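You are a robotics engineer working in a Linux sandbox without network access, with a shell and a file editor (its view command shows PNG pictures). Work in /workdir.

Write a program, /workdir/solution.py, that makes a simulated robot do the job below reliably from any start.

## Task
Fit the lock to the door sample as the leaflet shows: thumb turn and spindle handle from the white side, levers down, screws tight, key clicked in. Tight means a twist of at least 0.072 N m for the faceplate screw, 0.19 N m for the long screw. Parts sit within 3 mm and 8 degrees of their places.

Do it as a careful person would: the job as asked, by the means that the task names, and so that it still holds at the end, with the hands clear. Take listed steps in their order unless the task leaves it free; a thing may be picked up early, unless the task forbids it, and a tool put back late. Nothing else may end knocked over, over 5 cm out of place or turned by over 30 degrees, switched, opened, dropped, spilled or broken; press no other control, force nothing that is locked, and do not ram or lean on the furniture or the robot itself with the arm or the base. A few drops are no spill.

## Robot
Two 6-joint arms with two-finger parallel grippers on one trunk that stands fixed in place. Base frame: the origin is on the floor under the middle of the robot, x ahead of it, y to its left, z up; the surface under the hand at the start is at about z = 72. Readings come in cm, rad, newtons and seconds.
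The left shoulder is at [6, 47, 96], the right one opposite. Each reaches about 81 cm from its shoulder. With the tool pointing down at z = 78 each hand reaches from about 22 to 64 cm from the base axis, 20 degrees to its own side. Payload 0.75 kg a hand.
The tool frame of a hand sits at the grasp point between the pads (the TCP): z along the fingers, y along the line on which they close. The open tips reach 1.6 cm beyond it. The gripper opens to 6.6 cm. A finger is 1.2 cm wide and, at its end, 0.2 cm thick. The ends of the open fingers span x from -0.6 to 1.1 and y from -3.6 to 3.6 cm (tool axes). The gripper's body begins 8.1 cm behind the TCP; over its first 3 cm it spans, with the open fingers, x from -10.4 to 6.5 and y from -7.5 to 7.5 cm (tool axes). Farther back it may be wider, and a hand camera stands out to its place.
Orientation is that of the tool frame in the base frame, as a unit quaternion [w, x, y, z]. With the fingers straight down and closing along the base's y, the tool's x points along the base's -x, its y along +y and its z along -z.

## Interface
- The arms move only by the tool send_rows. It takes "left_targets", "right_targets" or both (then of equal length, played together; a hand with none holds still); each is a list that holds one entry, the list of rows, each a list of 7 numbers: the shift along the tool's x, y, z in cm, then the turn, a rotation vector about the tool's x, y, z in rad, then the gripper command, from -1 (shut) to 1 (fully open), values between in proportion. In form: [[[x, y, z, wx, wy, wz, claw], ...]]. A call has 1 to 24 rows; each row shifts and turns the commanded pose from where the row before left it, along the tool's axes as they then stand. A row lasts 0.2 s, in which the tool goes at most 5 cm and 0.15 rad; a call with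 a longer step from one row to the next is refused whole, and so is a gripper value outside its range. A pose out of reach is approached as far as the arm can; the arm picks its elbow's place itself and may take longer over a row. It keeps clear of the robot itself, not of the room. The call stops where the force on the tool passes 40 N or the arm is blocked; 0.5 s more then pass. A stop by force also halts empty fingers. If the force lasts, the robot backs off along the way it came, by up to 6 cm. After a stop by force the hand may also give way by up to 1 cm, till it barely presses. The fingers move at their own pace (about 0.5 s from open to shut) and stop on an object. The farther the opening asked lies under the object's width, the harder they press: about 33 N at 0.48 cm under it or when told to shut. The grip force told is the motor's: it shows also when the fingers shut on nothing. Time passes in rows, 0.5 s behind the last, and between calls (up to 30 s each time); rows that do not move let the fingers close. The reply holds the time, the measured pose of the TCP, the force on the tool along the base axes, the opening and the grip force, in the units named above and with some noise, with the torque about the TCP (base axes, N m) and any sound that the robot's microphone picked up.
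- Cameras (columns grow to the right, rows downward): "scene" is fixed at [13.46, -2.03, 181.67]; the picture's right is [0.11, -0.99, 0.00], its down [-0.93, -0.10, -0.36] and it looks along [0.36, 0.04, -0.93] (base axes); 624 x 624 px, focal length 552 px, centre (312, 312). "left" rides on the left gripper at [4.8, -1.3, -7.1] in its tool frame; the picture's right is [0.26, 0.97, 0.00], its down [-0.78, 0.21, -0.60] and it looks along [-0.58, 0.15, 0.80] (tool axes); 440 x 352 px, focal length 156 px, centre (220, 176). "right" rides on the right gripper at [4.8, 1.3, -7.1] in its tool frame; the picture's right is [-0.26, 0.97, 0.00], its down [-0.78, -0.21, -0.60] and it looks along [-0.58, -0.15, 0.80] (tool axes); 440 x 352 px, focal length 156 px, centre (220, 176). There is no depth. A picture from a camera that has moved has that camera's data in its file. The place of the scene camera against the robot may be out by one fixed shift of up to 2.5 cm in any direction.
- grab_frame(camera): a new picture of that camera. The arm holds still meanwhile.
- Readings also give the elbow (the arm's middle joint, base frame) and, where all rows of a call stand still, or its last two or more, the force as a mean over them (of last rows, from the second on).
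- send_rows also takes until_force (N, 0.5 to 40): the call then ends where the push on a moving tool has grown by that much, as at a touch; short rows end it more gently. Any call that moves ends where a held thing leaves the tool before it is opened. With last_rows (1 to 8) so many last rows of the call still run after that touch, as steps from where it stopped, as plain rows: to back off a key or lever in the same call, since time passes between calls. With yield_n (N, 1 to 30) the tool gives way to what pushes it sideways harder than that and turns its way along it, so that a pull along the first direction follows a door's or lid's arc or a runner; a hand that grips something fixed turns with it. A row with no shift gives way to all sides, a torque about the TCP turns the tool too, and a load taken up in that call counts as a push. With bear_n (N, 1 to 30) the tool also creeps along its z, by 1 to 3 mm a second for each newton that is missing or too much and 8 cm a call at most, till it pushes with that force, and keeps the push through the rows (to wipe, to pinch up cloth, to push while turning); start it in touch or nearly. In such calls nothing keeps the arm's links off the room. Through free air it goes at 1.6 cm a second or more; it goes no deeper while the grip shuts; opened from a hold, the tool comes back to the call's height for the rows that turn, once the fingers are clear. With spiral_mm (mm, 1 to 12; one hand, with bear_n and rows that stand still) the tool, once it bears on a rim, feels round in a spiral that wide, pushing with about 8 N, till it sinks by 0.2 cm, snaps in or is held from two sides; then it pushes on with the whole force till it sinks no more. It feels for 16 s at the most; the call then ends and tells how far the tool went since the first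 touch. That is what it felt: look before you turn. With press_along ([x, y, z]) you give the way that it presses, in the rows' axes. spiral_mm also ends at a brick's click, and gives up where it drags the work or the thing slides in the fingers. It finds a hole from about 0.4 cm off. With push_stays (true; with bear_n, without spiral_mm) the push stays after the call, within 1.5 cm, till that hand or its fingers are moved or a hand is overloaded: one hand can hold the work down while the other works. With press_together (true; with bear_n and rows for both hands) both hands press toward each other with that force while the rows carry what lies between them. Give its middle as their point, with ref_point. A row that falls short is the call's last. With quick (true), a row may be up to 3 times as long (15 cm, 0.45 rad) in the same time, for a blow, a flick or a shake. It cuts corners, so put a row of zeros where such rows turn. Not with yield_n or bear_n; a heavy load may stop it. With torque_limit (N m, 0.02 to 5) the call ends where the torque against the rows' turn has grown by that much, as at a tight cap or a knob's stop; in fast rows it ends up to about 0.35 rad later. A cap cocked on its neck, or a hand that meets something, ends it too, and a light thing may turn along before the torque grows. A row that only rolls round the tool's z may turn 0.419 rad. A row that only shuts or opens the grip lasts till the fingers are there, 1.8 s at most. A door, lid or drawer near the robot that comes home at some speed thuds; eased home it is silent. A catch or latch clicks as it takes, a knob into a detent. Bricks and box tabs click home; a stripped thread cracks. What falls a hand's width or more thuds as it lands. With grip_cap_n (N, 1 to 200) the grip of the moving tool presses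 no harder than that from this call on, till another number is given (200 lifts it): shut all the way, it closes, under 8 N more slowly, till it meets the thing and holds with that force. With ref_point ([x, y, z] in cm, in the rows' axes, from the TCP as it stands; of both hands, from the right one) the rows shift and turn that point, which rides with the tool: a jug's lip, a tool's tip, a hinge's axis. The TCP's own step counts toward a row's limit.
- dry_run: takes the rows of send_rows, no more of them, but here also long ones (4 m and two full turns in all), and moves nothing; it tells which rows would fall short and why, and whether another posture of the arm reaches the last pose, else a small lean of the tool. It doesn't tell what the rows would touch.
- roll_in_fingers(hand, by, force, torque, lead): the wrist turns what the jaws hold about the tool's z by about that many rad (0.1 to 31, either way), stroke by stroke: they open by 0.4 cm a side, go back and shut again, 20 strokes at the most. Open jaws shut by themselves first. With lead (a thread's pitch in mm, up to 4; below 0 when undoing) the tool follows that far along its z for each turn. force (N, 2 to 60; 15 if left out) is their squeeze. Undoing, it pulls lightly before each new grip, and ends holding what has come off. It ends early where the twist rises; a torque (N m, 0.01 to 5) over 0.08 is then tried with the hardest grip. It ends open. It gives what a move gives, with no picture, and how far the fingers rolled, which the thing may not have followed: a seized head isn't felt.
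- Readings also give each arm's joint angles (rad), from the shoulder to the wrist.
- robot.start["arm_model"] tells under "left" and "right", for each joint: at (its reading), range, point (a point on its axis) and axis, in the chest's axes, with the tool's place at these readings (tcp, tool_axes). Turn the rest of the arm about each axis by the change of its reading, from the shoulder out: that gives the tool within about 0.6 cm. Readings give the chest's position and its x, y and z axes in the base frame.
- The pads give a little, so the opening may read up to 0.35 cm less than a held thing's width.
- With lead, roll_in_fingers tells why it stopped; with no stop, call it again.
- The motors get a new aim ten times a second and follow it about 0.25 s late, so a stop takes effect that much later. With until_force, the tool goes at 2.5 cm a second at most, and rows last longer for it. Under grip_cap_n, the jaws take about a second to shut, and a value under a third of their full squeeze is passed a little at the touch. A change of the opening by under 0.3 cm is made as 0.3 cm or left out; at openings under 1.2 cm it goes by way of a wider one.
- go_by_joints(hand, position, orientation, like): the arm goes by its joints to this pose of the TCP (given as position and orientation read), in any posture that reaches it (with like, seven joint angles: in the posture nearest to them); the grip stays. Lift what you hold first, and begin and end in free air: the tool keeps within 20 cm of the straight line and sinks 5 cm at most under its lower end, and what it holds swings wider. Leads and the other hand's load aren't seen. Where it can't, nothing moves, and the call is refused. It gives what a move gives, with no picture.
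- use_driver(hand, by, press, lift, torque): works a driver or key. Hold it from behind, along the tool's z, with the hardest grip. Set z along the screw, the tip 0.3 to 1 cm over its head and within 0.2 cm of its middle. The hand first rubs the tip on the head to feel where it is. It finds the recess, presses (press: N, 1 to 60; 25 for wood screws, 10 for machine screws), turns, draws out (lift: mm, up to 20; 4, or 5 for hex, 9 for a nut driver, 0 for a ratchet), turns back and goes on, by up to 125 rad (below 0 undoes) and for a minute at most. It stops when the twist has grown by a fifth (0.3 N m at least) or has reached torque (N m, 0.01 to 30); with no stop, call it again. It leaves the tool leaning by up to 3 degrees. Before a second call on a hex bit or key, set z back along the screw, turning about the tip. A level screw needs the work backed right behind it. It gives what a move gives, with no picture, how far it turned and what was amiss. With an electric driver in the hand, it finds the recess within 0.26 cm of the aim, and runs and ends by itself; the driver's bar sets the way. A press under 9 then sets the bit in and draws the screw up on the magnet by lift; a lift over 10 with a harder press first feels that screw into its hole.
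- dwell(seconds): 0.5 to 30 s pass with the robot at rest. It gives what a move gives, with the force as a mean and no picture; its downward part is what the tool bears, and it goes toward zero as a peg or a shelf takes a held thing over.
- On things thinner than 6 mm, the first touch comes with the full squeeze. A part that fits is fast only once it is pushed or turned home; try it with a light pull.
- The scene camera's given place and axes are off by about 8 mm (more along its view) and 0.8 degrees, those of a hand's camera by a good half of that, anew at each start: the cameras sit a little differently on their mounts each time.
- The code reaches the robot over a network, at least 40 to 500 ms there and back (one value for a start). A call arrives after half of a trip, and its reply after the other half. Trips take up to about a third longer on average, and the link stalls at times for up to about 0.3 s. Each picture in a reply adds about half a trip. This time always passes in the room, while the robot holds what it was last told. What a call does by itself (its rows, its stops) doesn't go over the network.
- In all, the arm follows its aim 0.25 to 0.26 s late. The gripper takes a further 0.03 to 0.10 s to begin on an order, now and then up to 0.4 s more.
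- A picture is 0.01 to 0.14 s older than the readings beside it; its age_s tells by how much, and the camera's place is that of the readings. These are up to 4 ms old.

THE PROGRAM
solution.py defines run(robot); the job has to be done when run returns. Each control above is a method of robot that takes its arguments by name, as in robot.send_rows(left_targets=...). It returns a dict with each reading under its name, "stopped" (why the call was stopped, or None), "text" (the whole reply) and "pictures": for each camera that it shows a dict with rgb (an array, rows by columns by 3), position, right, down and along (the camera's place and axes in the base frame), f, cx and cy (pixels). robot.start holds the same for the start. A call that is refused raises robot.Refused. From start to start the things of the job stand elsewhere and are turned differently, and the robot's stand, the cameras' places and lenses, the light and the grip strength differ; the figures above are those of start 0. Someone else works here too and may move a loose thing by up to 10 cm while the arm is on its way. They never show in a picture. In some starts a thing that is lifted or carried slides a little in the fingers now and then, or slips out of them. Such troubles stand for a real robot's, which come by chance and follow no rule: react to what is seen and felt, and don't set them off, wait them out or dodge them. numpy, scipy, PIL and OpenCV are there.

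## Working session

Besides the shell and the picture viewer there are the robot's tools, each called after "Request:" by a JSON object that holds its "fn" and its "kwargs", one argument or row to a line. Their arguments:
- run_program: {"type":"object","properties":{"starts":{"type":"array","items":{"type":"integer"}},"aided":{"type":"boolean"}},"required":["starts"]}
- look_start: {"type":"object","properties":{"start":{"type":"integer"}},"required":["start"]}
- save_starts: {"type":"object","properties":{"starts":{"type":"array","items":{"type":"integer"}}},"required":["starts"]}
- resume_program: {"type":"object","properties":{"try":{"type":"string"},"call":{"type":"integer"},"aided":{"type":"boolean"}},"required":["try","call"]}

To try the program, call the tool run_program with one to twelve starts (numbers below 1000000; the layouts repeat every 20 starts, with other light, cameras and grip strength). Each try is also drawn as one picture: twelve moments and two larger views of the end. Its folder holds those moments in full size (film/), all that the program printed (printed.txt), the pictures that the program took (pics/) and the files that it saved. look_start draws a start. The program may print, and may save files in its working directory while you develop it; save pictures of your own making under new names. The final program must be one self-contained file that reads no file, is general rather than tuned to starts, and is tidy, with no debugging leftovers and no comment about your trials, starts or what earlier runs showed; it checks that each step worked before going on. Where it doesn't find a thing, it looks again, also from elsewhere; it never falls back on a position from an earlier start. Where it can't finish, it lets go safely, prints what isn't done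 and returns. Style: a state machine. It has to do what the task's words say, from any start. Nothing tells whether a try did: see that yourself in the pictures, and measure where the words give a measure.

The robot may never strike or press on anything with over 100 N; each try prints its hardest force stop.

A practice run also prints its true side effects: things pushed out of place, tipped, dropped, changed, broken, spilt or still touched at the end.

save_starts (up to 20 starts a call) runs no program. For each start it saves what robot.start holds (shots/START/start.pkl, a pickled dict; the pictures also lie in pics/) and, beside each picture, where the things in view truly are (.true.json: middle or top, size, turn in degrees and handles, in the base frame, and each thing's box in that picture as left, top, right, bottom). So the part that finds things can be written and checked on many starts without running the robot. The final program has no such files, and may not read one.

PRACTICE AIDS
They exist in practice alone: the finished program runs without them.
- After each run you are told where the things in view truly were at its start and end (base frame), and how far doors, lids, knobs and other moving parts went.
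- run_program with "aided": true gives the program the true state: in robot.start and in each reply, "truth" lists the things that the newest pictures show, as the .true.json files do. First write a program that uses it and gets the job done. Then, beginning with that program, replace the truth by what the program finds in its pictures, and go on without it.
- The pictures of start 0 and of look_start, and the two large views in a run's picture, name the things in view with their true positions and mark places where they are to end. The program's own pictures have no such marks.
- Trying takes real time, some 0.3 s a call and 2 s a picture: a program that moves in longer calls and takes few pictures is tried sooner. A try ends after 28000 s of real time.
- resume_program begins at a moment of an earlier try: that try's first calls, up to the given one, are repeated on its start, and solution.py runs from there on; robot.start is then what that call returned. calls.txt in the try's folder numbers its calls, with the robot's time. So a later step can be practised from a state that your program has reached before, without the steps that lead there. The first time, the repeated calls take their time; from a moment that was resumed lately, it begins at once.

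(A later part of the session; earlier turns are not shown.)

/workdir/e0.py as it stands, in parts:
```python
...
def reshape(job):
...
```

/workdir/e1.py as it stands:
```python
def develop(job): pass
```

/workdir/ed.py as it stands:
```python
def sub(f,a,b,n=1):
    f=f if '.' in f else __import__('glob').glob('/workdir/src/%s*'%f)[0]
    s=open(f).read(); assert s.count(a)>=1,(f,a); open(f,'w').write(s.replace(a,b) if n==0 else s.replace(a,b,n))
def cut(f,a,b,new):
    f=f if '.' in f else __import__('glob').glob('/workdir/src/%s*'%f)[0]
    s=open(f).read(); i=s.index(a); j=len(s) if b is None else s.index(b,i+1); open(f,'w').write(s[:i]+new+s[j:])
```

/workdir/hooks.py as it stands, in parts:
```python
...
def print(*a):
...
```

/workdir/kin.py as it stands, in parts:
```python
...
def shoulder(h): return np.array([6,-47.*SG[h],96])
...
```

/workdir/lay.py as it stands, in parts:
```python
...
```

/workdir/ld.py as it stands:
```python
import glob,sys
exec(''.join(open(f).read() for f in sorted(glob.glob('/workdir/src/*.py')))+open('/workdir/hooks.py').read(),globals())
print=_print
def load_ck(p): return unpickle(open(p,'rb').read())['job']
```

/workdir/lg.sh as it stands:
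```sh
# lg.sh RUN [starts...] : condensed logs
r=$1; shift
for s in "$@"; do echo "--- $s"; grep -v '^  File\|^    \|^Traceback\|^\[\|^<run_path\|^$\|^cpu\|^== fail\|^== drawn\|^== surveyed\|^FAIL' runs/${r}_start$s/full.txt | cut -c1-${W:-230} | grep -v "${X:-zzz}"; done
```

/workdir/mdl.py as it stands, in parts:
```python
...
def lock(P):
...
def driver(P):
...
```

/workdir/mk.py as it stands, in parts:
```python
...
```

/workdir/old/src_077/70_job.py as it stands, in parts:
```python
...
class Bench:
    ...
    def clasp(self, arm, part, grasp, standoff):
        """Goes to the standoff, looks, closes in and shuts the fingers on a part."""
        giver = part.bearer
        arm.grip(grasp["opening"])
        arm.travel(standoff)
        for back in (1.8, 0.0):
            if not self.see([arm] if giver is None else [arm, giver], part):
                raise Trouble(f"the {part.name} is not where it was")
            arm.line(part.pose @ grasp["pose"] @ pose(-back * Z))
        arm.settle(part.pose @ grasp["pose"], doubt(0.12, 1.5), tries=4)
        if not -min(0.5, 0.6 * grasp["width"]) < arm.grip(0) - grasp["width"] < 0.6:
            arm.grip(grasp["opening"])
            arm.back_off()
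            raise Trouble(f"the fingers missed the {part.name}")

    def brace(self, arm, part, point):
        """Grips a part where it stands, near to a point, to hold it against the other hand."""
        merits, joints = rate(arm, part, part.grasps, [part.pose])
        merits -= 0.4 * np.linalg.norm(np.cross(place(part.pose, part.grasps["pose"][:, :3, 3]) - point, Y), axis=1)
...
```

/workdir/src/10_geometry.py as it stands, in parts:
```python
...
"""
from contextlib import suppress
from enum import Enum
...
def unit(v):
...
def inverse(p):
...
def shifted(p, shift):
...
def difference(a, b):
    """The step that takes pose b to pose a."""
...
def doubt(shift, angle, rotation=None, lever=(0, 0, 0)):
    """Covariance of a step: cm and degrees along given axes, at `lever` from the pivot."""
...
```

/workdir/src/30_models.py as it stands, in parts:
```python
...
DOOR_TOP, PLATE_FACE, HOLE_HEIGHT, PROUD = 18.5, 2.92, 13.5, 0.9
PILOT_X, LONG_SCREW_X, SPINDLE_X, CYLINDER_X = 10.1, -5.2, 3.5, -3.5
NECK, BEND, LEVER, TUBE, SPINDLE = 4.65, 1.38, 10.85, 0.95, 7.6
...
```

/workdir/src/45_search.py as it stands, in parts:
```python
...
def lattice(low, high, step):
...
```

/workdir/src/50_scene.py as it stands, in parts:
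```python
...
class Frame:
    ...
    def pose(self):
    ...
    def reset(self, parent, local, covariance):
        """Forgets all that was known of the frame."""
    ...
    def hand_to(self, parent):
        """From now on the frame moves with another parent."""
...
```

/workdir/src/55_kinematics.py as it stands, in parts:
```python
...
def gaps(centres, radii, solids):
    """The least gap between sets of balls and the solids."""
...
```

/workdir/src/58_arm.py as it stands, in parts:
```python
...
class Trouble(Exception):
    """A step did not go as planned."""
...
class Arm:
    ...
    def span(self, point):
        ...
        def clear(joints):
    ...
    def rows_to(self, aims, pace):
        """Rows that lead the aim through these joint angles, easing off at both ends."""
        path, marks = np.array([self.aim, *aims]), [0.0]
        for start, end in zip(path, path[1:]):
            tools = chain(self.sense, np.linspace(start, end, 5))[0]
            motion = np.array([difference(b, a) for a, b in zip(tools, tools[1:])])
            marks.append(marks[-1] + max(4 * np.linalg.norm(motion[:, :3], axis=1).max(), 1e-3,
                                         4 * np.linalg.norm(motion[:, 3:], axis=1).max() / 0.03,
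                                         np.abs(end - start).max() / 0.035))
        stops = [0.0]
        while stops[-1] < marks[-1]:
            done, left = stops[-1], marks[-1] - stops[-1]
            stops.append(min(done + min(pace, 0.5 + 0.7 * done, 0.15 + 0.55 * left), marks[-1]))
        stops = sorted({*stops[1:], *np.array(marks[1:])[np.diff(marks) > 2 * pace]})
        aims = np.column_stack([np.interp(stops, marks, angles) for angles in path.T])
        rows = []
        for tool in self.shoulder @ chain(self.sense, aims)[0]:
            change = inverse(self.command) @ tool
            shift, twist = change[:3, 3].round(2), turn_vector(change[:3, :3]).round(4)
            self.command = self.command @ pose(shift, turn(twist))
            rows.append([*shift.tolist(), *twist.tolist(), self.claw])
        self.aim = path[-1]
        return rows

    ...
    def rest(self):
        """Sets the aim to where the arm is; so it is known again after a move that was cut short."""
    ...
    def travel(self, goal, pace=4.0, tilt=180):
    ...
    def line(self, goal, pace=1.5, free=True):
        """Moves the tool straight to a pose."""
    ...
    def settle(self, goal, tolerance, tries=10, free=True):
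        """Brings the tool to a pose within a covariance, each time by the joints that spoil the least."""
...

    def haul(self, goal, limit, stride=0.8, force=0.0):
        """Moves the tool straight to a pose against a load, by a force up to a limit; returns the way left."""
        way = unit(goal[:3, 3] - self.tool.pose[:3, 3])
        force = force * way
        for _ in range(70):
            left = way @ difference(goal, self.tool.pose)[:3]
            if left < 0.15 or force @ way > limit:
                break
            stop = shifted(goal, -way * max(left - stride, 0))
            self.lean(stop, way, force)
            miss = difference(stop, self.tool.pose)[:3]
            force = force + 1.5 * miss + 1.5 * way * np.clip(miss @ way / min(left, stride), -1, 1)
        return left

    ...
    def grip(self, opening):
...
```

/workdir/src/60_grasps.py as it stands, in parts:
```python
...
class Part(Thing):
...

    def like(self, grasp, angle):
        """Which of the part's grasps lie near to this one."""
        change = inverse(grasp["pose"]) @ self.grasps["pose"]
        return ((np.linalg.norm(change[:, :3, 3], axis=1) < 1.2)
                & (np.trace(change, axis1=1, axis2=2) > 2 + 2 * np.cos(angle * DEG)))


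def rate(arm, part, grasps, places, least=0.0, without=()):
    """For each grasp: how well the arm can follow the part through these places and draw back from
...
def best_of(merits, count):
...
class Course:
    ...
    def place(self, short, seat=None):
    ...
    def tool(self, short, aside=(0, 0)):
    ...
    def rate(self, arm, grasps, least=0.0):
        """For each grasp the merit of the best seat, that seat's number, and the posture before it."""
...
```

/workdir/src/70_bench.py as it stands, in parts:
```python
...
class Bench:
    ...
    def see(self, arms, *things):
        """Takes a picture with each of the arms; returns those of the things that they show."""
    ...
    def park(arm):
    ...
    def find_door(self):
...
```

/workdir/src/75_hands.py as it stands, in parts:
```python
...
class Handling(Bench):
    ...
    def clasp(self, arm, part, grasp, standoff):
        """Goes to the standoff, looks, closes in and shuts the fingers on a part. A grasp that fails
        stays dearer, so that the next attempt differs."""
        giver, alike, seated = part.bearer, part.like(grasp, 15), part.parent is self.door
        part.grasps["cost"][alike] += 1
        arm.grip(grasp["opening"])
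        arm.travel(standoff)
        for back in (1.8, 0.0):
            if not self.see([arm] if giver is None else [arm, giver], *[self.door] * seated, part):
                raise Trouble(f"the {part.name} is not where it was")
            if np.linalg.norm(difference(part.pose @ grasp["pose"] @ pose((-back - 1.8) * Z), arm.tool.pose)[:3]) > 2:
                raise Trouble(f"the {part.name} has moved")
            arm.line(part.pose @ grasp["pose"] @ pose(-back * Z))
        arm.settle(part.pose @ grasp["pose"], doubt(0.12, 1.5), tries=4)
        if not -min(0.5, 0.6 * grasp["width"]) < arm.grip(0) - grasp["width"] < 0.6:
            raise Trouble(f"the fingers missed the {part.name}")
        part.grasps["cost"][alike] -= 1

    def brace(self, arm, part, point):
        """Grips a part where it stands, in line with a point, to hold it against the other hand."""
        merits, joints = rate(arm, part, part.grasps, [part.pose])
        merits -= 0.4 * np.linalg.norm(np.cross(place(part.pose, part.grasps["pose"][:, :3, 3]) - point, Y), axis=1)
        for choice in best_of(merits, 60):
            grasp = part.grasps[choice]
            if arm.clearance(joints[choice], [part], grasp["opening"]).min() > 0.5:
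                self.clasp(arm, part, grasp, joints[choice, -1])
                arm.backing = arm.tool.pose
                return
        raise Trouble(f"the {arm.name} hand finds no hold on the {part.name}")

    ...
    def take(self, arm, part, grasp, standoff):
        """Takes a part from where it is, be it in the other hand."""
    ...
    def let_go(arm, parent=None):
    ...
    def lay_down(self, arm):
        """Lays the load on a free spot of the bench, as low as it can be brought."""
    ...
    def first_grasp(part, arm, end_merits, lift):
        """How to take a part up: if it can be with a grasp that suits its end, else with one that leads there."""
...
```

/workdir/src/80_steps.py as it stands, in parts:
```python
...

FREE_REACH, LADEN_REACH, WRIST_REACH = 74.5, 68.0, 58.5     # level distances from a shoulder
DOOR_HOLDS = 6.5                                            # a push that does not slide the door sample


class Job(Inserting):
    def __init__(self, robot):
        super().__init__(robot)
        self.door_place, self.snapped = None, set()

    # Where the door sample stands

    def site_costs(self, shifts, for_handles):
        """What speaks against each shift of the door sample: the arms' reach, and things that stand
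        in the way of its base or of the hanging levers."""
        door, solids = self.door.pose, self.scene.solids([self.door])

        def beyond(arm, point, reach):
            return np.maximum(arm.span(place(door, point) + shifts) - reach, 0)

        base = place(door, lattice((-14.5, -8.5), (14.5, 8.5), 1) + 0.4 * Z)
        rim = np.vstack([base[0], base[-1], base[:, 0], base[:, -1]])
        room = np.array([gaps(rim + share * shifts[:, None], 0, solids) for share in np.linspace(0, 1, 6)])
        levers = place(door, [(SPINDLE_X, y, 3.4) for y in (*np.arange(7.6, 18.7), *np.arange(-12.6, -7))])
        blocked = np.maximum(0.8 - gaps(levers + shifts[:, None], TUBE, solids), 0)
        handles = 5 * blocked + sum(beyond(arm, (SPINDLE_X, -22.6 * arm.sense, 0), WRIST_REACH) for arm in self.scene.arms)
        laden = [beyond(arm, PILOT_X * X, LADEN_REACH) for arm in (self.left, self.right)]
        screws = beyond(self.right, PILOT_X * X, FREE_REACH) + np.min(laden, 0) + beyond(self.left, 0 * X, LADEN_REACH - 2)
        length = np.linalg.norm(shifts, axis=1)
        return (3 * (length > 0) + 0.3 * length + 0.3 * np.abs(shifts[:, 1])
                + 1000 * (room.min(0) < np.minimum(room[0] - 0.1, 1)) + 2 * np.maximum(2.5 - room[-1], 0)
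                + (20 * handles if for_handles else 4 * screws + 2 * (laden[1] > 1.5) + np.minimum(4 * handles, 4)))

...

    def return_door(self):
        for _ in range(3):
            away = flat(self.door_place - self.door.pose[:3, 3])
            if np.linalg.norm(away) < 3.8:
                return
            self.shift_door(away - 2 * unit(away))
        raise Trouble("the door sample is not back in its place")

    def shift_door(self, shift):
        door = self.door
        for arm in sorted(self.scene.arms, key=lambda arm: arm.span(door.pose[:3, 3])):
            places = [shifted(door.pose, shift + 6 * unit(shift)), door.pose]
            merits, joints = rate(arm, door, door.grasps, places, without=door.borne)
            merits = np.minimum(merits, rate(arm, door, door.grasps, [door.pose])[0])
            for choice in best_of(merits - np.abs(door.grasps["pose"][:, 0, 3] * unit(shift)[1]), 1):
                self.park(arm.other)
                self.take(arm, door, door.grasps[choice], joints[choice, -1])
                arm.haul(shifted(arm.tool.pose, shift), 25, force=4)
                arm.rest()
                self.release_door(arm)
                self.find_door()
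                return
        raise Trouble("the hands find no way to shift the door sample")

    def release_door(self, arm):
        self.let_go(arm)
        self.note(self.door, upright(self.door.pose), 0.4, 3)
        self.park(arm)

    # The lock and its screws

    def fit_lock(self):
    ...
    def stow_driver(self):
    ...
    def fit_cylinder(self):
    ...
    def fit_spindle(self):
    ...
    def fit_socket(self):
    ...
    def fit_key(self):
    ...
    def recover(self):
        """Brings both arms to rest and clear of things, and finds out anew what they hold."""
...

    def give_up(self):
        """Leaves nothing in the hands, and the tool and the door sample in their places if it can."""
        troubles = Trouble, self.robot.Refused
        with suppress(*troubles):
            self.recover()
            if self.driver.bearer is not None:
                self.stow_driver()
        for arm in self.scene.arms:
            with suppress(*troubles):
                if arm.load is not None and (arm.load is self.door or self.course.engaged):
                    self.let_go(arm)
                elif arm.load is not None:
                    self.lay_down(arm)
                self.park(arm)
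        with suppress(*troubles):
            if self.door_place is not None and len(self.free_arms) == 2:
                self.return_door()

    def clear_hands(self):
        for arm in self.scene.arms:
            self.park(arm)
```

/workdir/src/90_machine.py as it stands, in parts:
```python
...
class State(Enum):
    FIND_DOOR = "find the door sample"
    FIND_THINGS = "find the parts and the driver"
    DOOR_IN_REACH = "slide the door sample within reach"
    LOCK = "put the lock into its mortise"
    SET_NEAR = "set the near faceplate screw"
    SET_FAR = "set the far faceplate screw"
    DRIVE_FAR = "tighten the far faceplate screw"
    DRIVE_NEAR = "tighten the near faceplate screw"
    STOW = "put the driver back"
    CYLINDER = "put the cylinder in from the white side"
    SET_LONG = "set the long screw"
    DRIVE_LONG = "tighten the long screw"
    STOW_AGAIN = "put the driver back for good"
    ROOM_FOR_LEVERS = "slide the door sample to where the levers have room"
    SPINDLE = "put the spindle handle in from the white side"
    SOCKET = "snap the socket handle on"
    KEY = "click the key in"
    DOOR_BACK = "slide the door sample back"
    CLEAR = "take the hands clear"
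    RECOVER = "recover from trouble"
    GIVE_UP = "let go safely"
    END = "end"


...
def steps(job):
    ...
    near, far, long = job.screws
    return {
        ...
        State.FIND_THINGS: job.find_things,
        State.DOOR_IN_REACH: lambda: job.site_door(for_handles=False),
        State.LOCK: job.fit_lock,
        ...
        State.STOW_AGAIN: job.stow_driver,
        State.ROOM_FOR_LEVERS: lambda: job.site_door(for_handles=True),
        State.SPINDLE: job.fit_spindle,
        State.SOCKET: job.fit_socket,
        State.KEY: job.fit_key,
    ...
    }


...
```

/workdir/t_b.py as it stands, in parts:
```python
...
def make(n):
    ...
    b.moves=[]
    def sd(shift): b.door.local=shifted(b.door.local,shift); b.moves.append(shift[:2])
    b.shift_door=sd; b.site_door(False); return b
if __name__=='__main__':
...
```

View /workdir/runs/079_start96/film.png

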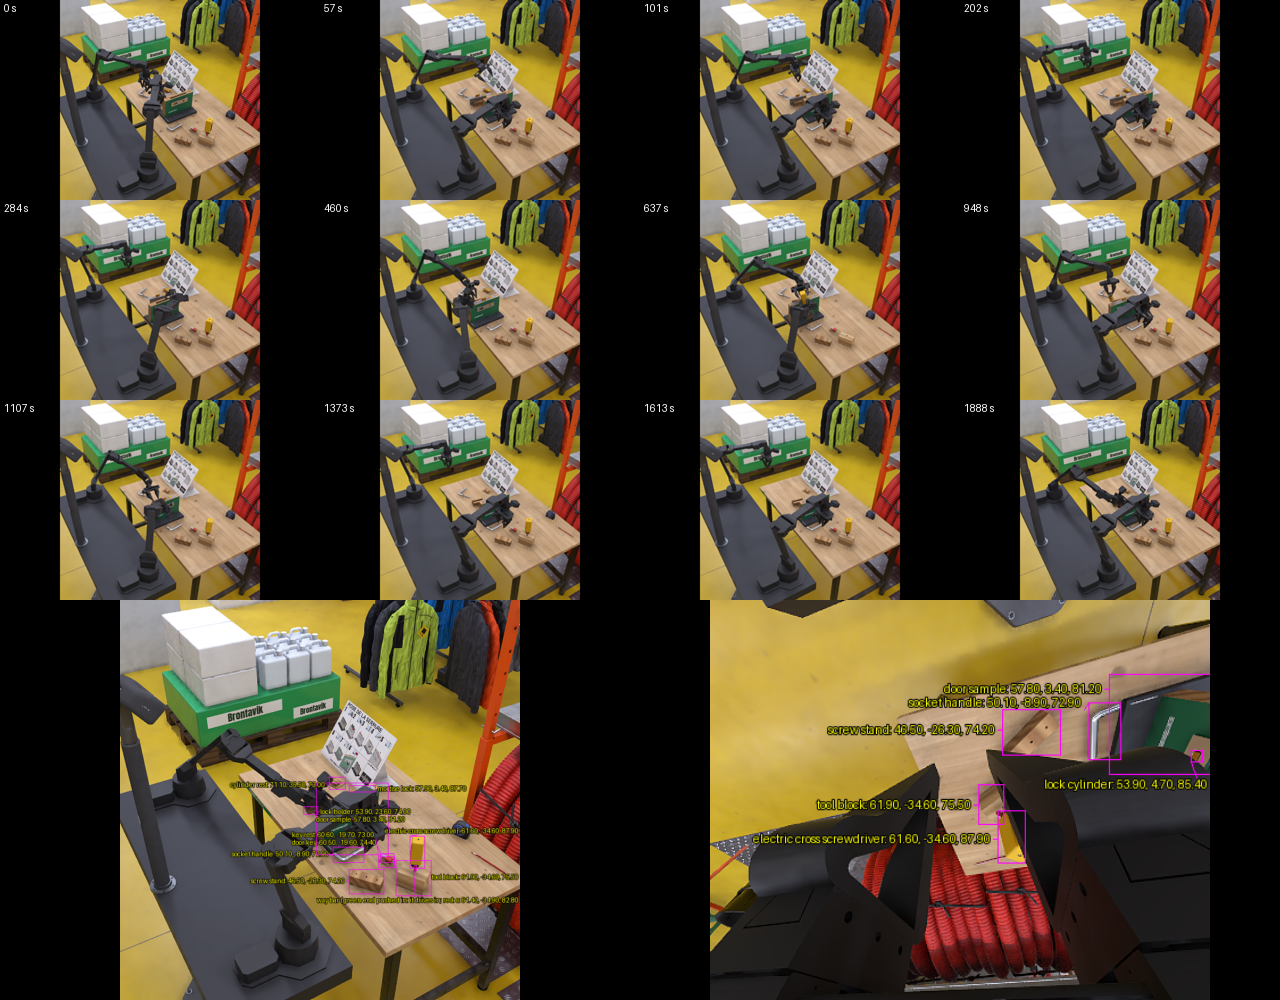

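```bash
cd /workdir && python3 - <<'E'
from ed import *
sub('58',"def haul(self, goal, limit, stride=0.8, force=0.0):","def haul(self, goal, limit, stride=0.8, force=np.zeros(3)):")
sub('58',"""        force = force * way
        for _ in range(70)""","""        for _ in range(70)""")
cut('80',"    def shift_door(self, shift):","    def release_door",'''    def shift_door(self, shift):
        """The arm whose soft waist has less to bear slides the door sample, and takes some of its weight meanwhile."""
        door, way, options = self.door, unit(shift), []
        for arm in self.scene.arms:
            places = [shifted(door.pose, shift + 6 * way), door.pose]
            merits, joints = rate(arm, door, door.grasps, places, without=door.borne)
            merits = np.minimum(merits, rate(arm, door, door.grasps, [door.pose])[0])
            points = place(door.pose, door.grasps["pose"][:, :3, 3])
            merits -= (0.3 * np.abs(np.cross(points - arm.shoulder[:3, 3], way)[:, 2])
                       + (0.1 + abs(way[1])) * np.abs(door.grasps["pose"][:, 0, 3]))
            options += [(merits[choice], arm, door.grasps[choice], joints[choice, -1]) for choice in best_of(merits, 1)]
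        if not options:
            raise Trouble("the hands find no way to shift the door sample")
        _, arm, grasp, standoff = max(options, key=lambda option: option[0])
        self.park(arm.other)
        self.take(arm, door, grasp, standoff)
        with door.trying(grasp):
            arm.haul(shifted(arm.tool.pose, shift), 25, force=3 * way + DOOR_RELIEF * Z)
        arm.rest()
        self.release_door(arm)
        self.find_door()

''')
sub('80',"DOOR_HOLDS = 6.5 ","DOOR_RELIEF = 5.0\nDOOR_HOLDS = 6.5 ")
sub('60',"""    def like(self, grasp, angle):""",'''    @contextmanager
    def trying(self, grasp):
        """A grasp with which something fails stays dearer, so that the next attempt differs."""
        alike = self.like(grasp, 15)
        self.grasps["cost"][alike] += 1
        yield
        self.grasps["cost"][alike] -= 1

    def like(self, grasp, angle):''')
cut('75','''        """Goes to the standoff, looks''',"    def brace",'''        """Goes to the standoff, looks, closes in and shuts the fingers on a part."""
        giver, seated = part.bearer, part.parent is self.door
        with part.trying(grasp):
            arm.grip(grasp["opening"])
            arm.travel(standoff)
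            for back in (1.8, 0.0):
                if not self.see([arm] if giver is None else [arm, giver], *[self.door] * seated, part):
                    raise Trouble(f"the {part.name} is not where it was")
                ahead = part.pose @ grasp["pose"] @ pose(-back * Z)
                if np.linalg.norm(difference(ahead @ pose(-1.8 * Z), arm.tool.pose)[:3]) > 2:
                    raise Trouble(f"the {part.name} has moved")
                arm.line(ahead)
            arm.settle(part.pose @ grasp["pose"], doubt(0.12, 1.5), tries=4)
            if not -min(0.5, 0.6 * grasp["width"]) < arm.grip(0) - grasp["width"] < 0.6:
                raise Trouble(f"the fingers missed the {part.name}")

''')
sub('10',"from contextlib import suppress","from contextlib import contextmanager, suppress")
E
cat > e2.py <<'E'
def develop(job):
    global DOOR_RELIEF
    for r, s in ((0,(-7,0,0)),(0,(7,0,0)),(5,(-7,0,0)),(5,(7,0,0)),(9,(-7,0,0)),(9,(7,0,0))):
        DOOR_RELIEF=r; print('relief',r)
        try: job.shift_door(np.array(s,float)); print(job.door.taken['pose'][:3,3])
        except Trouble: job.recover()
    raise SystemExit
E
python3 mk.py e2.py runs/079_start96/ck_SOCKET.pkl; head -30 src/10*
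```

```text
['== SOCKET  call 641  t=1574.2  cpu 38\n']
"""Fits a mortise lock to a door sample with two arms.

The hand cameras fit edge models of the things, from which one Kalman filter learns both where the
things are and how far the arms' readings are off. A state machine, at the end of the file, goes
through the steps of the leaflet; each step checks its result, and trouble leads to a new attempt.
"""
from contextlib import contextmanager, suppress
from enum import Enum

import cv2
import numpy as np
from scipy.sparse.csgraph import dijkstra
from scipy.spatial.distance import cdist
from scipy.spatial.transform import Rotation
from scipy.special import erfcx

# ----------------------------------------------------------------------------
# Geometry. Lengths are in cm, poses are 4 x 4 matrices.
# ----------------------------------------------------------------------------

X, Y, Z = np.eye(3)
DEG = np.pi / 180
BENCH = 72.0
RANDOM = np.random.default_rng(0)


def unit(v):
    v = np.asarray(v, float)
    return v / np.maximum(np.linalg.norm(v, axis=-1, keepdims=True), 1e-9)
```

Request:
{"fn": "resume_program", "kwargs": {
  "try": "079_start96",
  "call": 641
}}

```text
start 96: the program ran to its end; ended at 1991 s after 172 calls; force stops 0; side effects: none; picture: runs/080_start96/film.png
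truly, at the start (base frame, cm): mortise lock middle [53.9, 23.6, 77.5], turned -98.0 degrees; lock cylinder middle [70.4, 36.3, 74.5], turned -141.0 degrees; spindle handle middle [52.6, 41.7, 72.9], turned 29.0 degrees; socket handle middle [50.1, -8.9, 72.9], turned 9.0 degrees; door key middle [60.5, -19.6, 74.4], turned -74.0 degrees; lock holder middle [53.9, 23.6, 74.0], turned -98.0 degrees; door sample middle [62.0, 5.0, 81.2], turned -90.0 degrees; screw stand middle [46.5, -26.3, 74.2], turned -54.0 degrees; electric cross screwdriver middle [61.8, -34.7, 87.9], turned -59.0 degrees; key rest middle [60.6, -19.7, 73.0], turned -74.0 degrees; way bar (green end pushed in: it drives in; red: o middle [61.4, -34.9, 82.8], slid to 0.5 (shut -0.5, open 0.5)
truly, at the end (base frame, cm): mortise lock middle [61.4, 3.3, 87.7], turned -89.0 degrees; lock cylinder middle [57.4, 4.7, 85.4], turned -90.0 degrees; spindle handle middle [64.9, 5.2, 80.5], turned -89.0 degrees; socket handle middle [50.1, -8.9, 72.9], turned 9.0 degrees; door key middle [60.5, -19.6, 74.4], turned -74.0 degrees; faceplate screw middle [51.2, 3.1, 89.7], turned 149.0 degrees; faceplate screw middle [71.4, 3.6, 89.7], turned 173.0 degrees; long screw middle [56.2, 3.2, 88.0], turned -70.0 degrees; electric cross screwdriver middle [61.6, -34.6, 87.9], turned -41.0 degrees; way bar (green end pushed in: it drives in; red: o middle [61.4, -34.9, 82.8], slid to 0.5 (shut -0.5, open 0.5); screw stand middle [46.5, -26.3, 74.2], turned -53.0 degrees; lock holder middle [53.9, 23.6, 74.0], turned -98.0 degrees; tool block middle [61.9, -34.6, 75.5], turned -59.0 degrees
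truly, parts that move: way bar (green end pushed in: it drives in; red: o slides from -5 (shut) to 5 (open) mm: 5 at the start, 5 to 5 on the way, 5 at the end; electric cross screwdriver shaft turns from 0 (shut) to 360 (open) degrees: -6927.2 at the start, -6927.2 to -6927.2 on the way, -6927.2 at the end
```

```bash
cd /workdir && W=500 X='^Could\|  fit\|haul left' bash lg.sh 080 96
```

```text
--- 96
relief 0
 took l door sample w3.88 2/40d q[ 1.   0.8  1.1 -1.   0.9  1.5]
  [655] stopped in row 4 (left hand): the arm was blocked; the commanded pose is now the measured one
 TROUBLE c656 stopped in row 4 (left hand): the arm was blocked; the commanded pose is now the measured one < send follow lean haul shift_door develop
 hauling [-6.9,-0.1,-0.1]~3/F31 [-6.6,-0.2,-0.1]~5/F28 [-6.4,-0.2,-0.1]~6/F23 [-6.1,-0.2,-0.1]~7/F26
 noted door sample [56.5  3.8 72. ] 3
relief 0
 took l door sample w3.88 2/30d q[ 1.1  0.7  1.4 -1.3  1.   1.9]
 hauling [6.9,0.1,0.0]~3/F27 [6.8,0.2,0.0]~4/F30 [6.8,0.3,0.1]~6/F29 [5.8,-0.0,0.1]~7/F22 [5.1,0.0,0.1]~7/F25 [4.5,-0.0,0.1]~7/F26 [3.7,-0.0,0.1]~8/F26 [2.9,-0.1,0.1]~8/F25 [1.8,-0.2,0.1]~7/F23 [1.0,-0.1,0.1]~7/F24 [0.2,-0.1,0.1]~7/F29 [0.0,0.0,0.1]~7/F29
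 noted door sample [63.7  3.8 72. ] 2
 shifted [7. 0.] -> [63.44  3.82]
relief 5
 took l door sample w3.88 2/40d q[ 1.   0.8  1.1 -0.9  0.9  1.5]
  [720] stopped in row 3 (left hand): the arm was blocked; the commanded pose is now the measured one
 TROUBLE c721 stopped in row 3 (left hand): the arm was blocked; the commanded pose is now the measured one < send follow lean haul shift_door develop
 hauling [-6.9,-0.1,0.0]~4/F30 [-6.7,-0.2,-0.0]~5/F30 [-6.5,-0.2,0.0]~7/F26 [-6.2,-0.2,-0.0]~8/F26 [-5.6,-0.1,-0.1]~9/F27
 noted door sample [61.3  3.7 72. ] 2
relief 5
 TROUBLE c735 the hands find no way to shift the door sample < shift_door develop
relief 9
 took l door sample w3.88 2/41u q[ 1.   0.8  1.2 -1.   0.9 -1.6]
 hauling [-7.0,-0.1,-0.0]~5/F34 [-6.8,-0.1,-0.0]~6/F30 [-6.3,-0.1,-0.0]~7/F24 [-6.0,-0.1,-0.0]~7/F28 [-5.5,-0.0,-0.1]~8/F26 [-4.7,0.1,-0.1]~8/F23 [-3.4,0.5,-0.1]~8/F26 [-2.2,0.4,-0.1]~6/F21 [-1.4,0.3,-0.1]~6/F28 [-0.8,0.2,-0.1]~5/F27 [-0.3,0.1,-0.1]~6/F26 [-0.1,0.1,-0.1]~6/F24
 noted door sample [54.6  3.6 72. ] 2
 shifted [-7.  0.] -> [54.58  3.49]
relief 9
 took l door sample w3.88 1/30u q[ 1.1  0.7  1.4 -1.3  1.  -1.2]
 hauling [6.8,0.3,-0.1]~4/F24 [6.7,0.4,-0.2]~5/F23 [5.5,-0.1,-0.2]~6/F17 [4.4,-0.1,-0.3]~5/F20 [3.8,0.1,-0.1]~5/F24 [3.1,0.1,-0.0]~5/F23 [2.2,-0.1,-0.1]~5/F26 [1.5,-0.0,-0.0]~5/F21 [0.7,-0.0,-0.1]~6/F24 [-0.1,0.0,-0.0]~6/F22
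 noted door sample [61.9  3.4 72. ] 1
 shifted [7. 0.] -> [61.57  3.42]
```

```bash
cd /workdir && python3 - <<'E'
from ed import *
sub('58','''"""Rows that lead the aim through these joint angles, easing off at both ends."""''','''"""Rows that lead the aim through these joint angles, easing off at both ends unless the arm drags far behind."""''')
sub('58',"""        stops = [0.0]
""","""        stops, lag = [0.0], np.abs((self.aim - self.joints) * self.LEVERS).max()
""")
sub('58',"""            stops.append(min(done + min(pace, 0.5 + 0.7 * done, 0.15 + 0.55 * left), marks[-1]))
""","""            eased = max(min(0.5 + 0.7 * done, 0.15 + 0.55 * left), lag - 4.5)
            stops.append(min(done + min(pace, eased), marks[-1]))
""")
cut('80',"FREE_REACH, LADEN","class Job",'''FREE_REACH, LADEN_REACH, WRIST_REACH = 74.5, 68.0, 58.5     # level distances from a shoulder
DOOR_HOLDS = 6.5                                            # a push that does not slide the door sample
PAYLOAD = 7.0


''')
sub('80',"DOOR_RELIEF * Z","PAYLOAD * Z")
cut('80',"    def site_costs","    def return_door",'''    def site_costs(self, shifts, purpose):
        """What speaks against each shift of the door sample, above all for the part that is to go in next:
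        the arms' reach, and things that stand in the way of its base or of the hanging levers."""
        door, solids = self.door.pose, self.scene.solids([self.door, *self.door.borne])

        def beyond(arm, point, reach):
            return np.maximum(arm.span(place(door, point) + shifts) - reach, 0)

        def hindrance(arm, way):
            lever = place(door, [(SPINDLE_X, -y * arm.sense, 3.4) for y in PLATE_FACE + NECK + np.arange(way + 1)])
            return (5 * np.maximum(0.8 - gaps(lever + shifts[:, None], TUBE, solids), 0)
                    + beyond(arm, (SPINDLE_X, -22.6 * arm.sense, 0), WRIST_REACH))

        laden = [beyond(arm, PILOT_X * X, LADEN_REACH) for arm in (self.left, self.right)]
        screws = beyond(self.right, PILOT_X * X, FREE_REACH) + np.min(laden, 0) + beyond(self.left, 0 * X, LADEN_REACH - 2)
        spindle, socket = hindrance(self.left, 11), hindrance(self.right, 5)
        needs = {self.lock: 4 * screws + 2 * (laden[1] > 1.5) + 4 * np.minimum(spindle + socket, 1),
                 self.spindle: 20 * spindle + 4 * np.minimum(socket, 1), self.socket: 20 * socket}
        base = place(door, lattice((-14.5, -8.5), (14.5, 8.5), 1) + 0.4 * Z)
        rim = np.vstack([base[0], base[-1], base[:, 0], base[:, -1]])
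        room = np.array([gaps(rim + share * shifts[:, None], 0, solids) for share in np.linspace(0, 1, 6)])
        length = np.linalg.norm(shifts, axis=1)
        return (needs[purpose] + 3 * (length > 0) + 0.3 * length + 0.3 * np.abs(shifts[:, 1])
                + 1000 * (room.min(0) < np.minimum(room[0] - 0.1, 1)) + 2 * np.maximum(2.5 - room[-1], 0))

    def site_door(self, purpose):
        """Slides the door sample to where there is reach and room to put a part in."""
        if self.door_place is None:
            self.door_place = self.door.pose[:3, 3]
        for _ in range(3):
            shifts = lattice((-16, -8), (16, 8), 1).reshape(-1, 3)
            away = self.door.pose[:3, 3] + shifts - self.door_place
            shifts = shifts[(np.abs(away[:, :2] - (-5.5, 0)) < (10, 8.5)).all(1) | ~shifts.any(1)]
            shift = shifts[self.site_costs(shifts, purpose).argmin()]
            if not shift.any():
                return
            self.shift_door(shift)

''')
sub('90',"job.site_door(for_handles=False)","job.site_door(job.lock)")
sub('90',"""        State.ROOM_FOR_LEVERS: lambda: job.site_door(for_handles=True),
        State.SPINDLE: job.fit_spindle,
""","""        State.ROOM_FOR_SPINDLE: lambda: job.site_door(job.spindle),
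        State.SPINDLE: job.fit_spindle,
        State.ROOM_FOR_SOCKET: lambda: job.site_door(job.socket),
""")
sub('90',"""    ROOM_FOR_LEVERS = "slide the door sample to where the levers have room"
    SPINDLE = "put the spindle handle in from the white side"
""","""    ROOM_FOR_SPINDLE = "make room for the spindle handle"
    SPINDLE = "put the spindle handle in from the white side"
    ROOM_FOR_SOCKET = "make room for the socket handle"
""")
cut('80',"    def give_up(self):","    def clear_hands",'''    def give_up(self):
        """Leaves nothing in the hands, and the tool and the door sample in their places if it can."""
        troubles = Trouble, self.robot.Refused, np.linalg.LinAlgError
        with suppress(*troubles):
            self.recover()
            if self.driver.bearer is not None:
                self.stow_driver()
        for arm in self.scene.arms:
            with suppress(*troubles):
                self.unload(arm)
        with suppress(*troubles):
            if self.door_place is not None and len(self.free_arms) == 2:
                self.return_door()
        for arm in self.scene.arms:
            with suppress(*troubles):
                self.unload(arm)

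    def unload(self, arm):
        if arm.load is not None and (arm.load is self.door or self.course.engaged):
            self.let_go(arm)
        elif arm.load is not None:
            self.lay_down(arm)
        self.park(arm)

''')
sub('t_b.py',"b.site_door(False); return b","b.site_door(b.lock); return b")
E
cat > t_a.py <<'E'
from t_b import *
for n in range(20):
    b=make(n); z=np.zeros((1,3)); out=[n,b.door_place[:2].round(),*b.moves[:]]; b.moves.clear(); d=b.door
    def fl(arm,c,lift,*a,**k):
        m=c.rate(arm,c.part.grasps)[0]; 
        try: h=b.first_grasp(c.part,arm,m,lift)[0].name[0]
        except Trouble: h='NONE'
        out.append('%s %.1f/%d %s'%(c.part.name[:3],m.max(),np.isfinite(m).sum(),h))
        if c.part in b.rests: b.rests[c.part][0].hand_to(None)
        c.part.reset(d,inverse(d.pose)@c.place(0),doubt(0,0))
    b.fit_level=fl; b.rests[b.lock][0].hand_to(None); b.lock.reset(d,pose(DOOR_TOP*Z),doubt(0,0)); b.fit_cylinder()
    b.site_door(b.spindle); out+=b.moves; b.moves.clear()
    b.fit_spindle(); b.site_door(b.socket); out+=b.moves; b.fit_socket(); b.fit_key(); print(*out)
E
OMP_NUM_THREADS=1 python3 t_a.py
```

```text
0 [52.  0.] [-13.   0.] cyl 5.6/45 l spi 6.0/45 l soc 5.9/45 r key 5.6/45 r
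1 [52. -5.] [-14.   0.] cyl 5.6/45 l spi 6.0/45 l soc 5.9/45 r key 5.6/45 r
2 [57.  5.] [-8.  0.] cyl 5.6/45 l [3. 0.] spi 5.6/45 l soc 4.2/32 r key 5.5/45 r
3 [57.  0.] [-11.   1.] cyl 5.6/45 l [6. 0.] spi 5.1/44 l soc 4.8/43 r key 5.6/45 r
4 [57. -5.] [-9.  1.] cyl 5.6/45 l [5. 0.] spi 4.1/29 l soc 5.1/45 r key 5.6/45 r
5 [57.  5.] [-15.   0.] cyl 5.6/45 l spi 6.0/45 l soc 5.9/45 r key 5.6/45 r
6 [52. 10.] [-7. -1.] cyl 5.6/45 l spi 6.0/45 l soc 5.3/44 r key 5.6/45 r
7 [57. -5.] [-13.  -2.] cyl 5.6/45 l spi 5.9/45 l soc 6.0/42 r key 5.6/45 r
8 [57. -5.] [-9.  1.] cyl 5.6/45 l spi 5.5/45 l soc 6.0/45 r key 5.6/45 r
9 [52.  0.] [-11.   0.] cyl 5.6/45 l spi 6.0/45 l soc 5.9/45 r key 5.6/45 r
10 [57.  5.] [-8.  0.] cyl 5.6/45 l spi 6.0/45 l soc 4.8/34 r key 5.6/45 r
11 [52.  0.] [-4. -4.] cyl 5.6/45 l spi 5.5/45 l soc 6.0/45 r key 5.6/45 r
12 [52.  0.] [-6. -1.] cyl 5.6/45 l spi 6.0/45 l soc 5.9/45 r key 5.6/45 r
13 [57. -5.] [-15.   0.] cyl 5.6/45 l spi 6.0/45 l soc 6.0/45 r key 5.6/45 r
14 [57.  5.] [-14.   2.] cyl 5.6/45 l spi 6.0/45 l soc 5.9/45 r key 5.6/45 r
15 [52.  5.] [-10.   0.] cyl 5.6/45 l spi 6.0/45 l soc 5.9/45 r key 5.6/45 r
16 [62.  5.] [-13.   0.] cyl 5.6/45 l [9. 1.] spi 3.8/24 l [-6.  0.] soc 4.0/27 r key 5.4/45 r
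17 [57.  0.] [-11.  -2.] cyl 5.6/45 l spi 6.0/45 l soc 5.9/45 r key 5.6/45 r
18 [57. -5.] [-11.   0.] cyl 5.6/45 l [-3.  0.] spi 6.0/45 l soc 6.0/45 r key 5.6/45 r
19 [57.  5.] [-15.   0.] cyl 5.6/45 l spi 6.0/45 l soc 5.9/45 r key 5.6/45 r
```

```bash
cd /workdir && python3 mk.py e1.py
```

```text
(no output)
```

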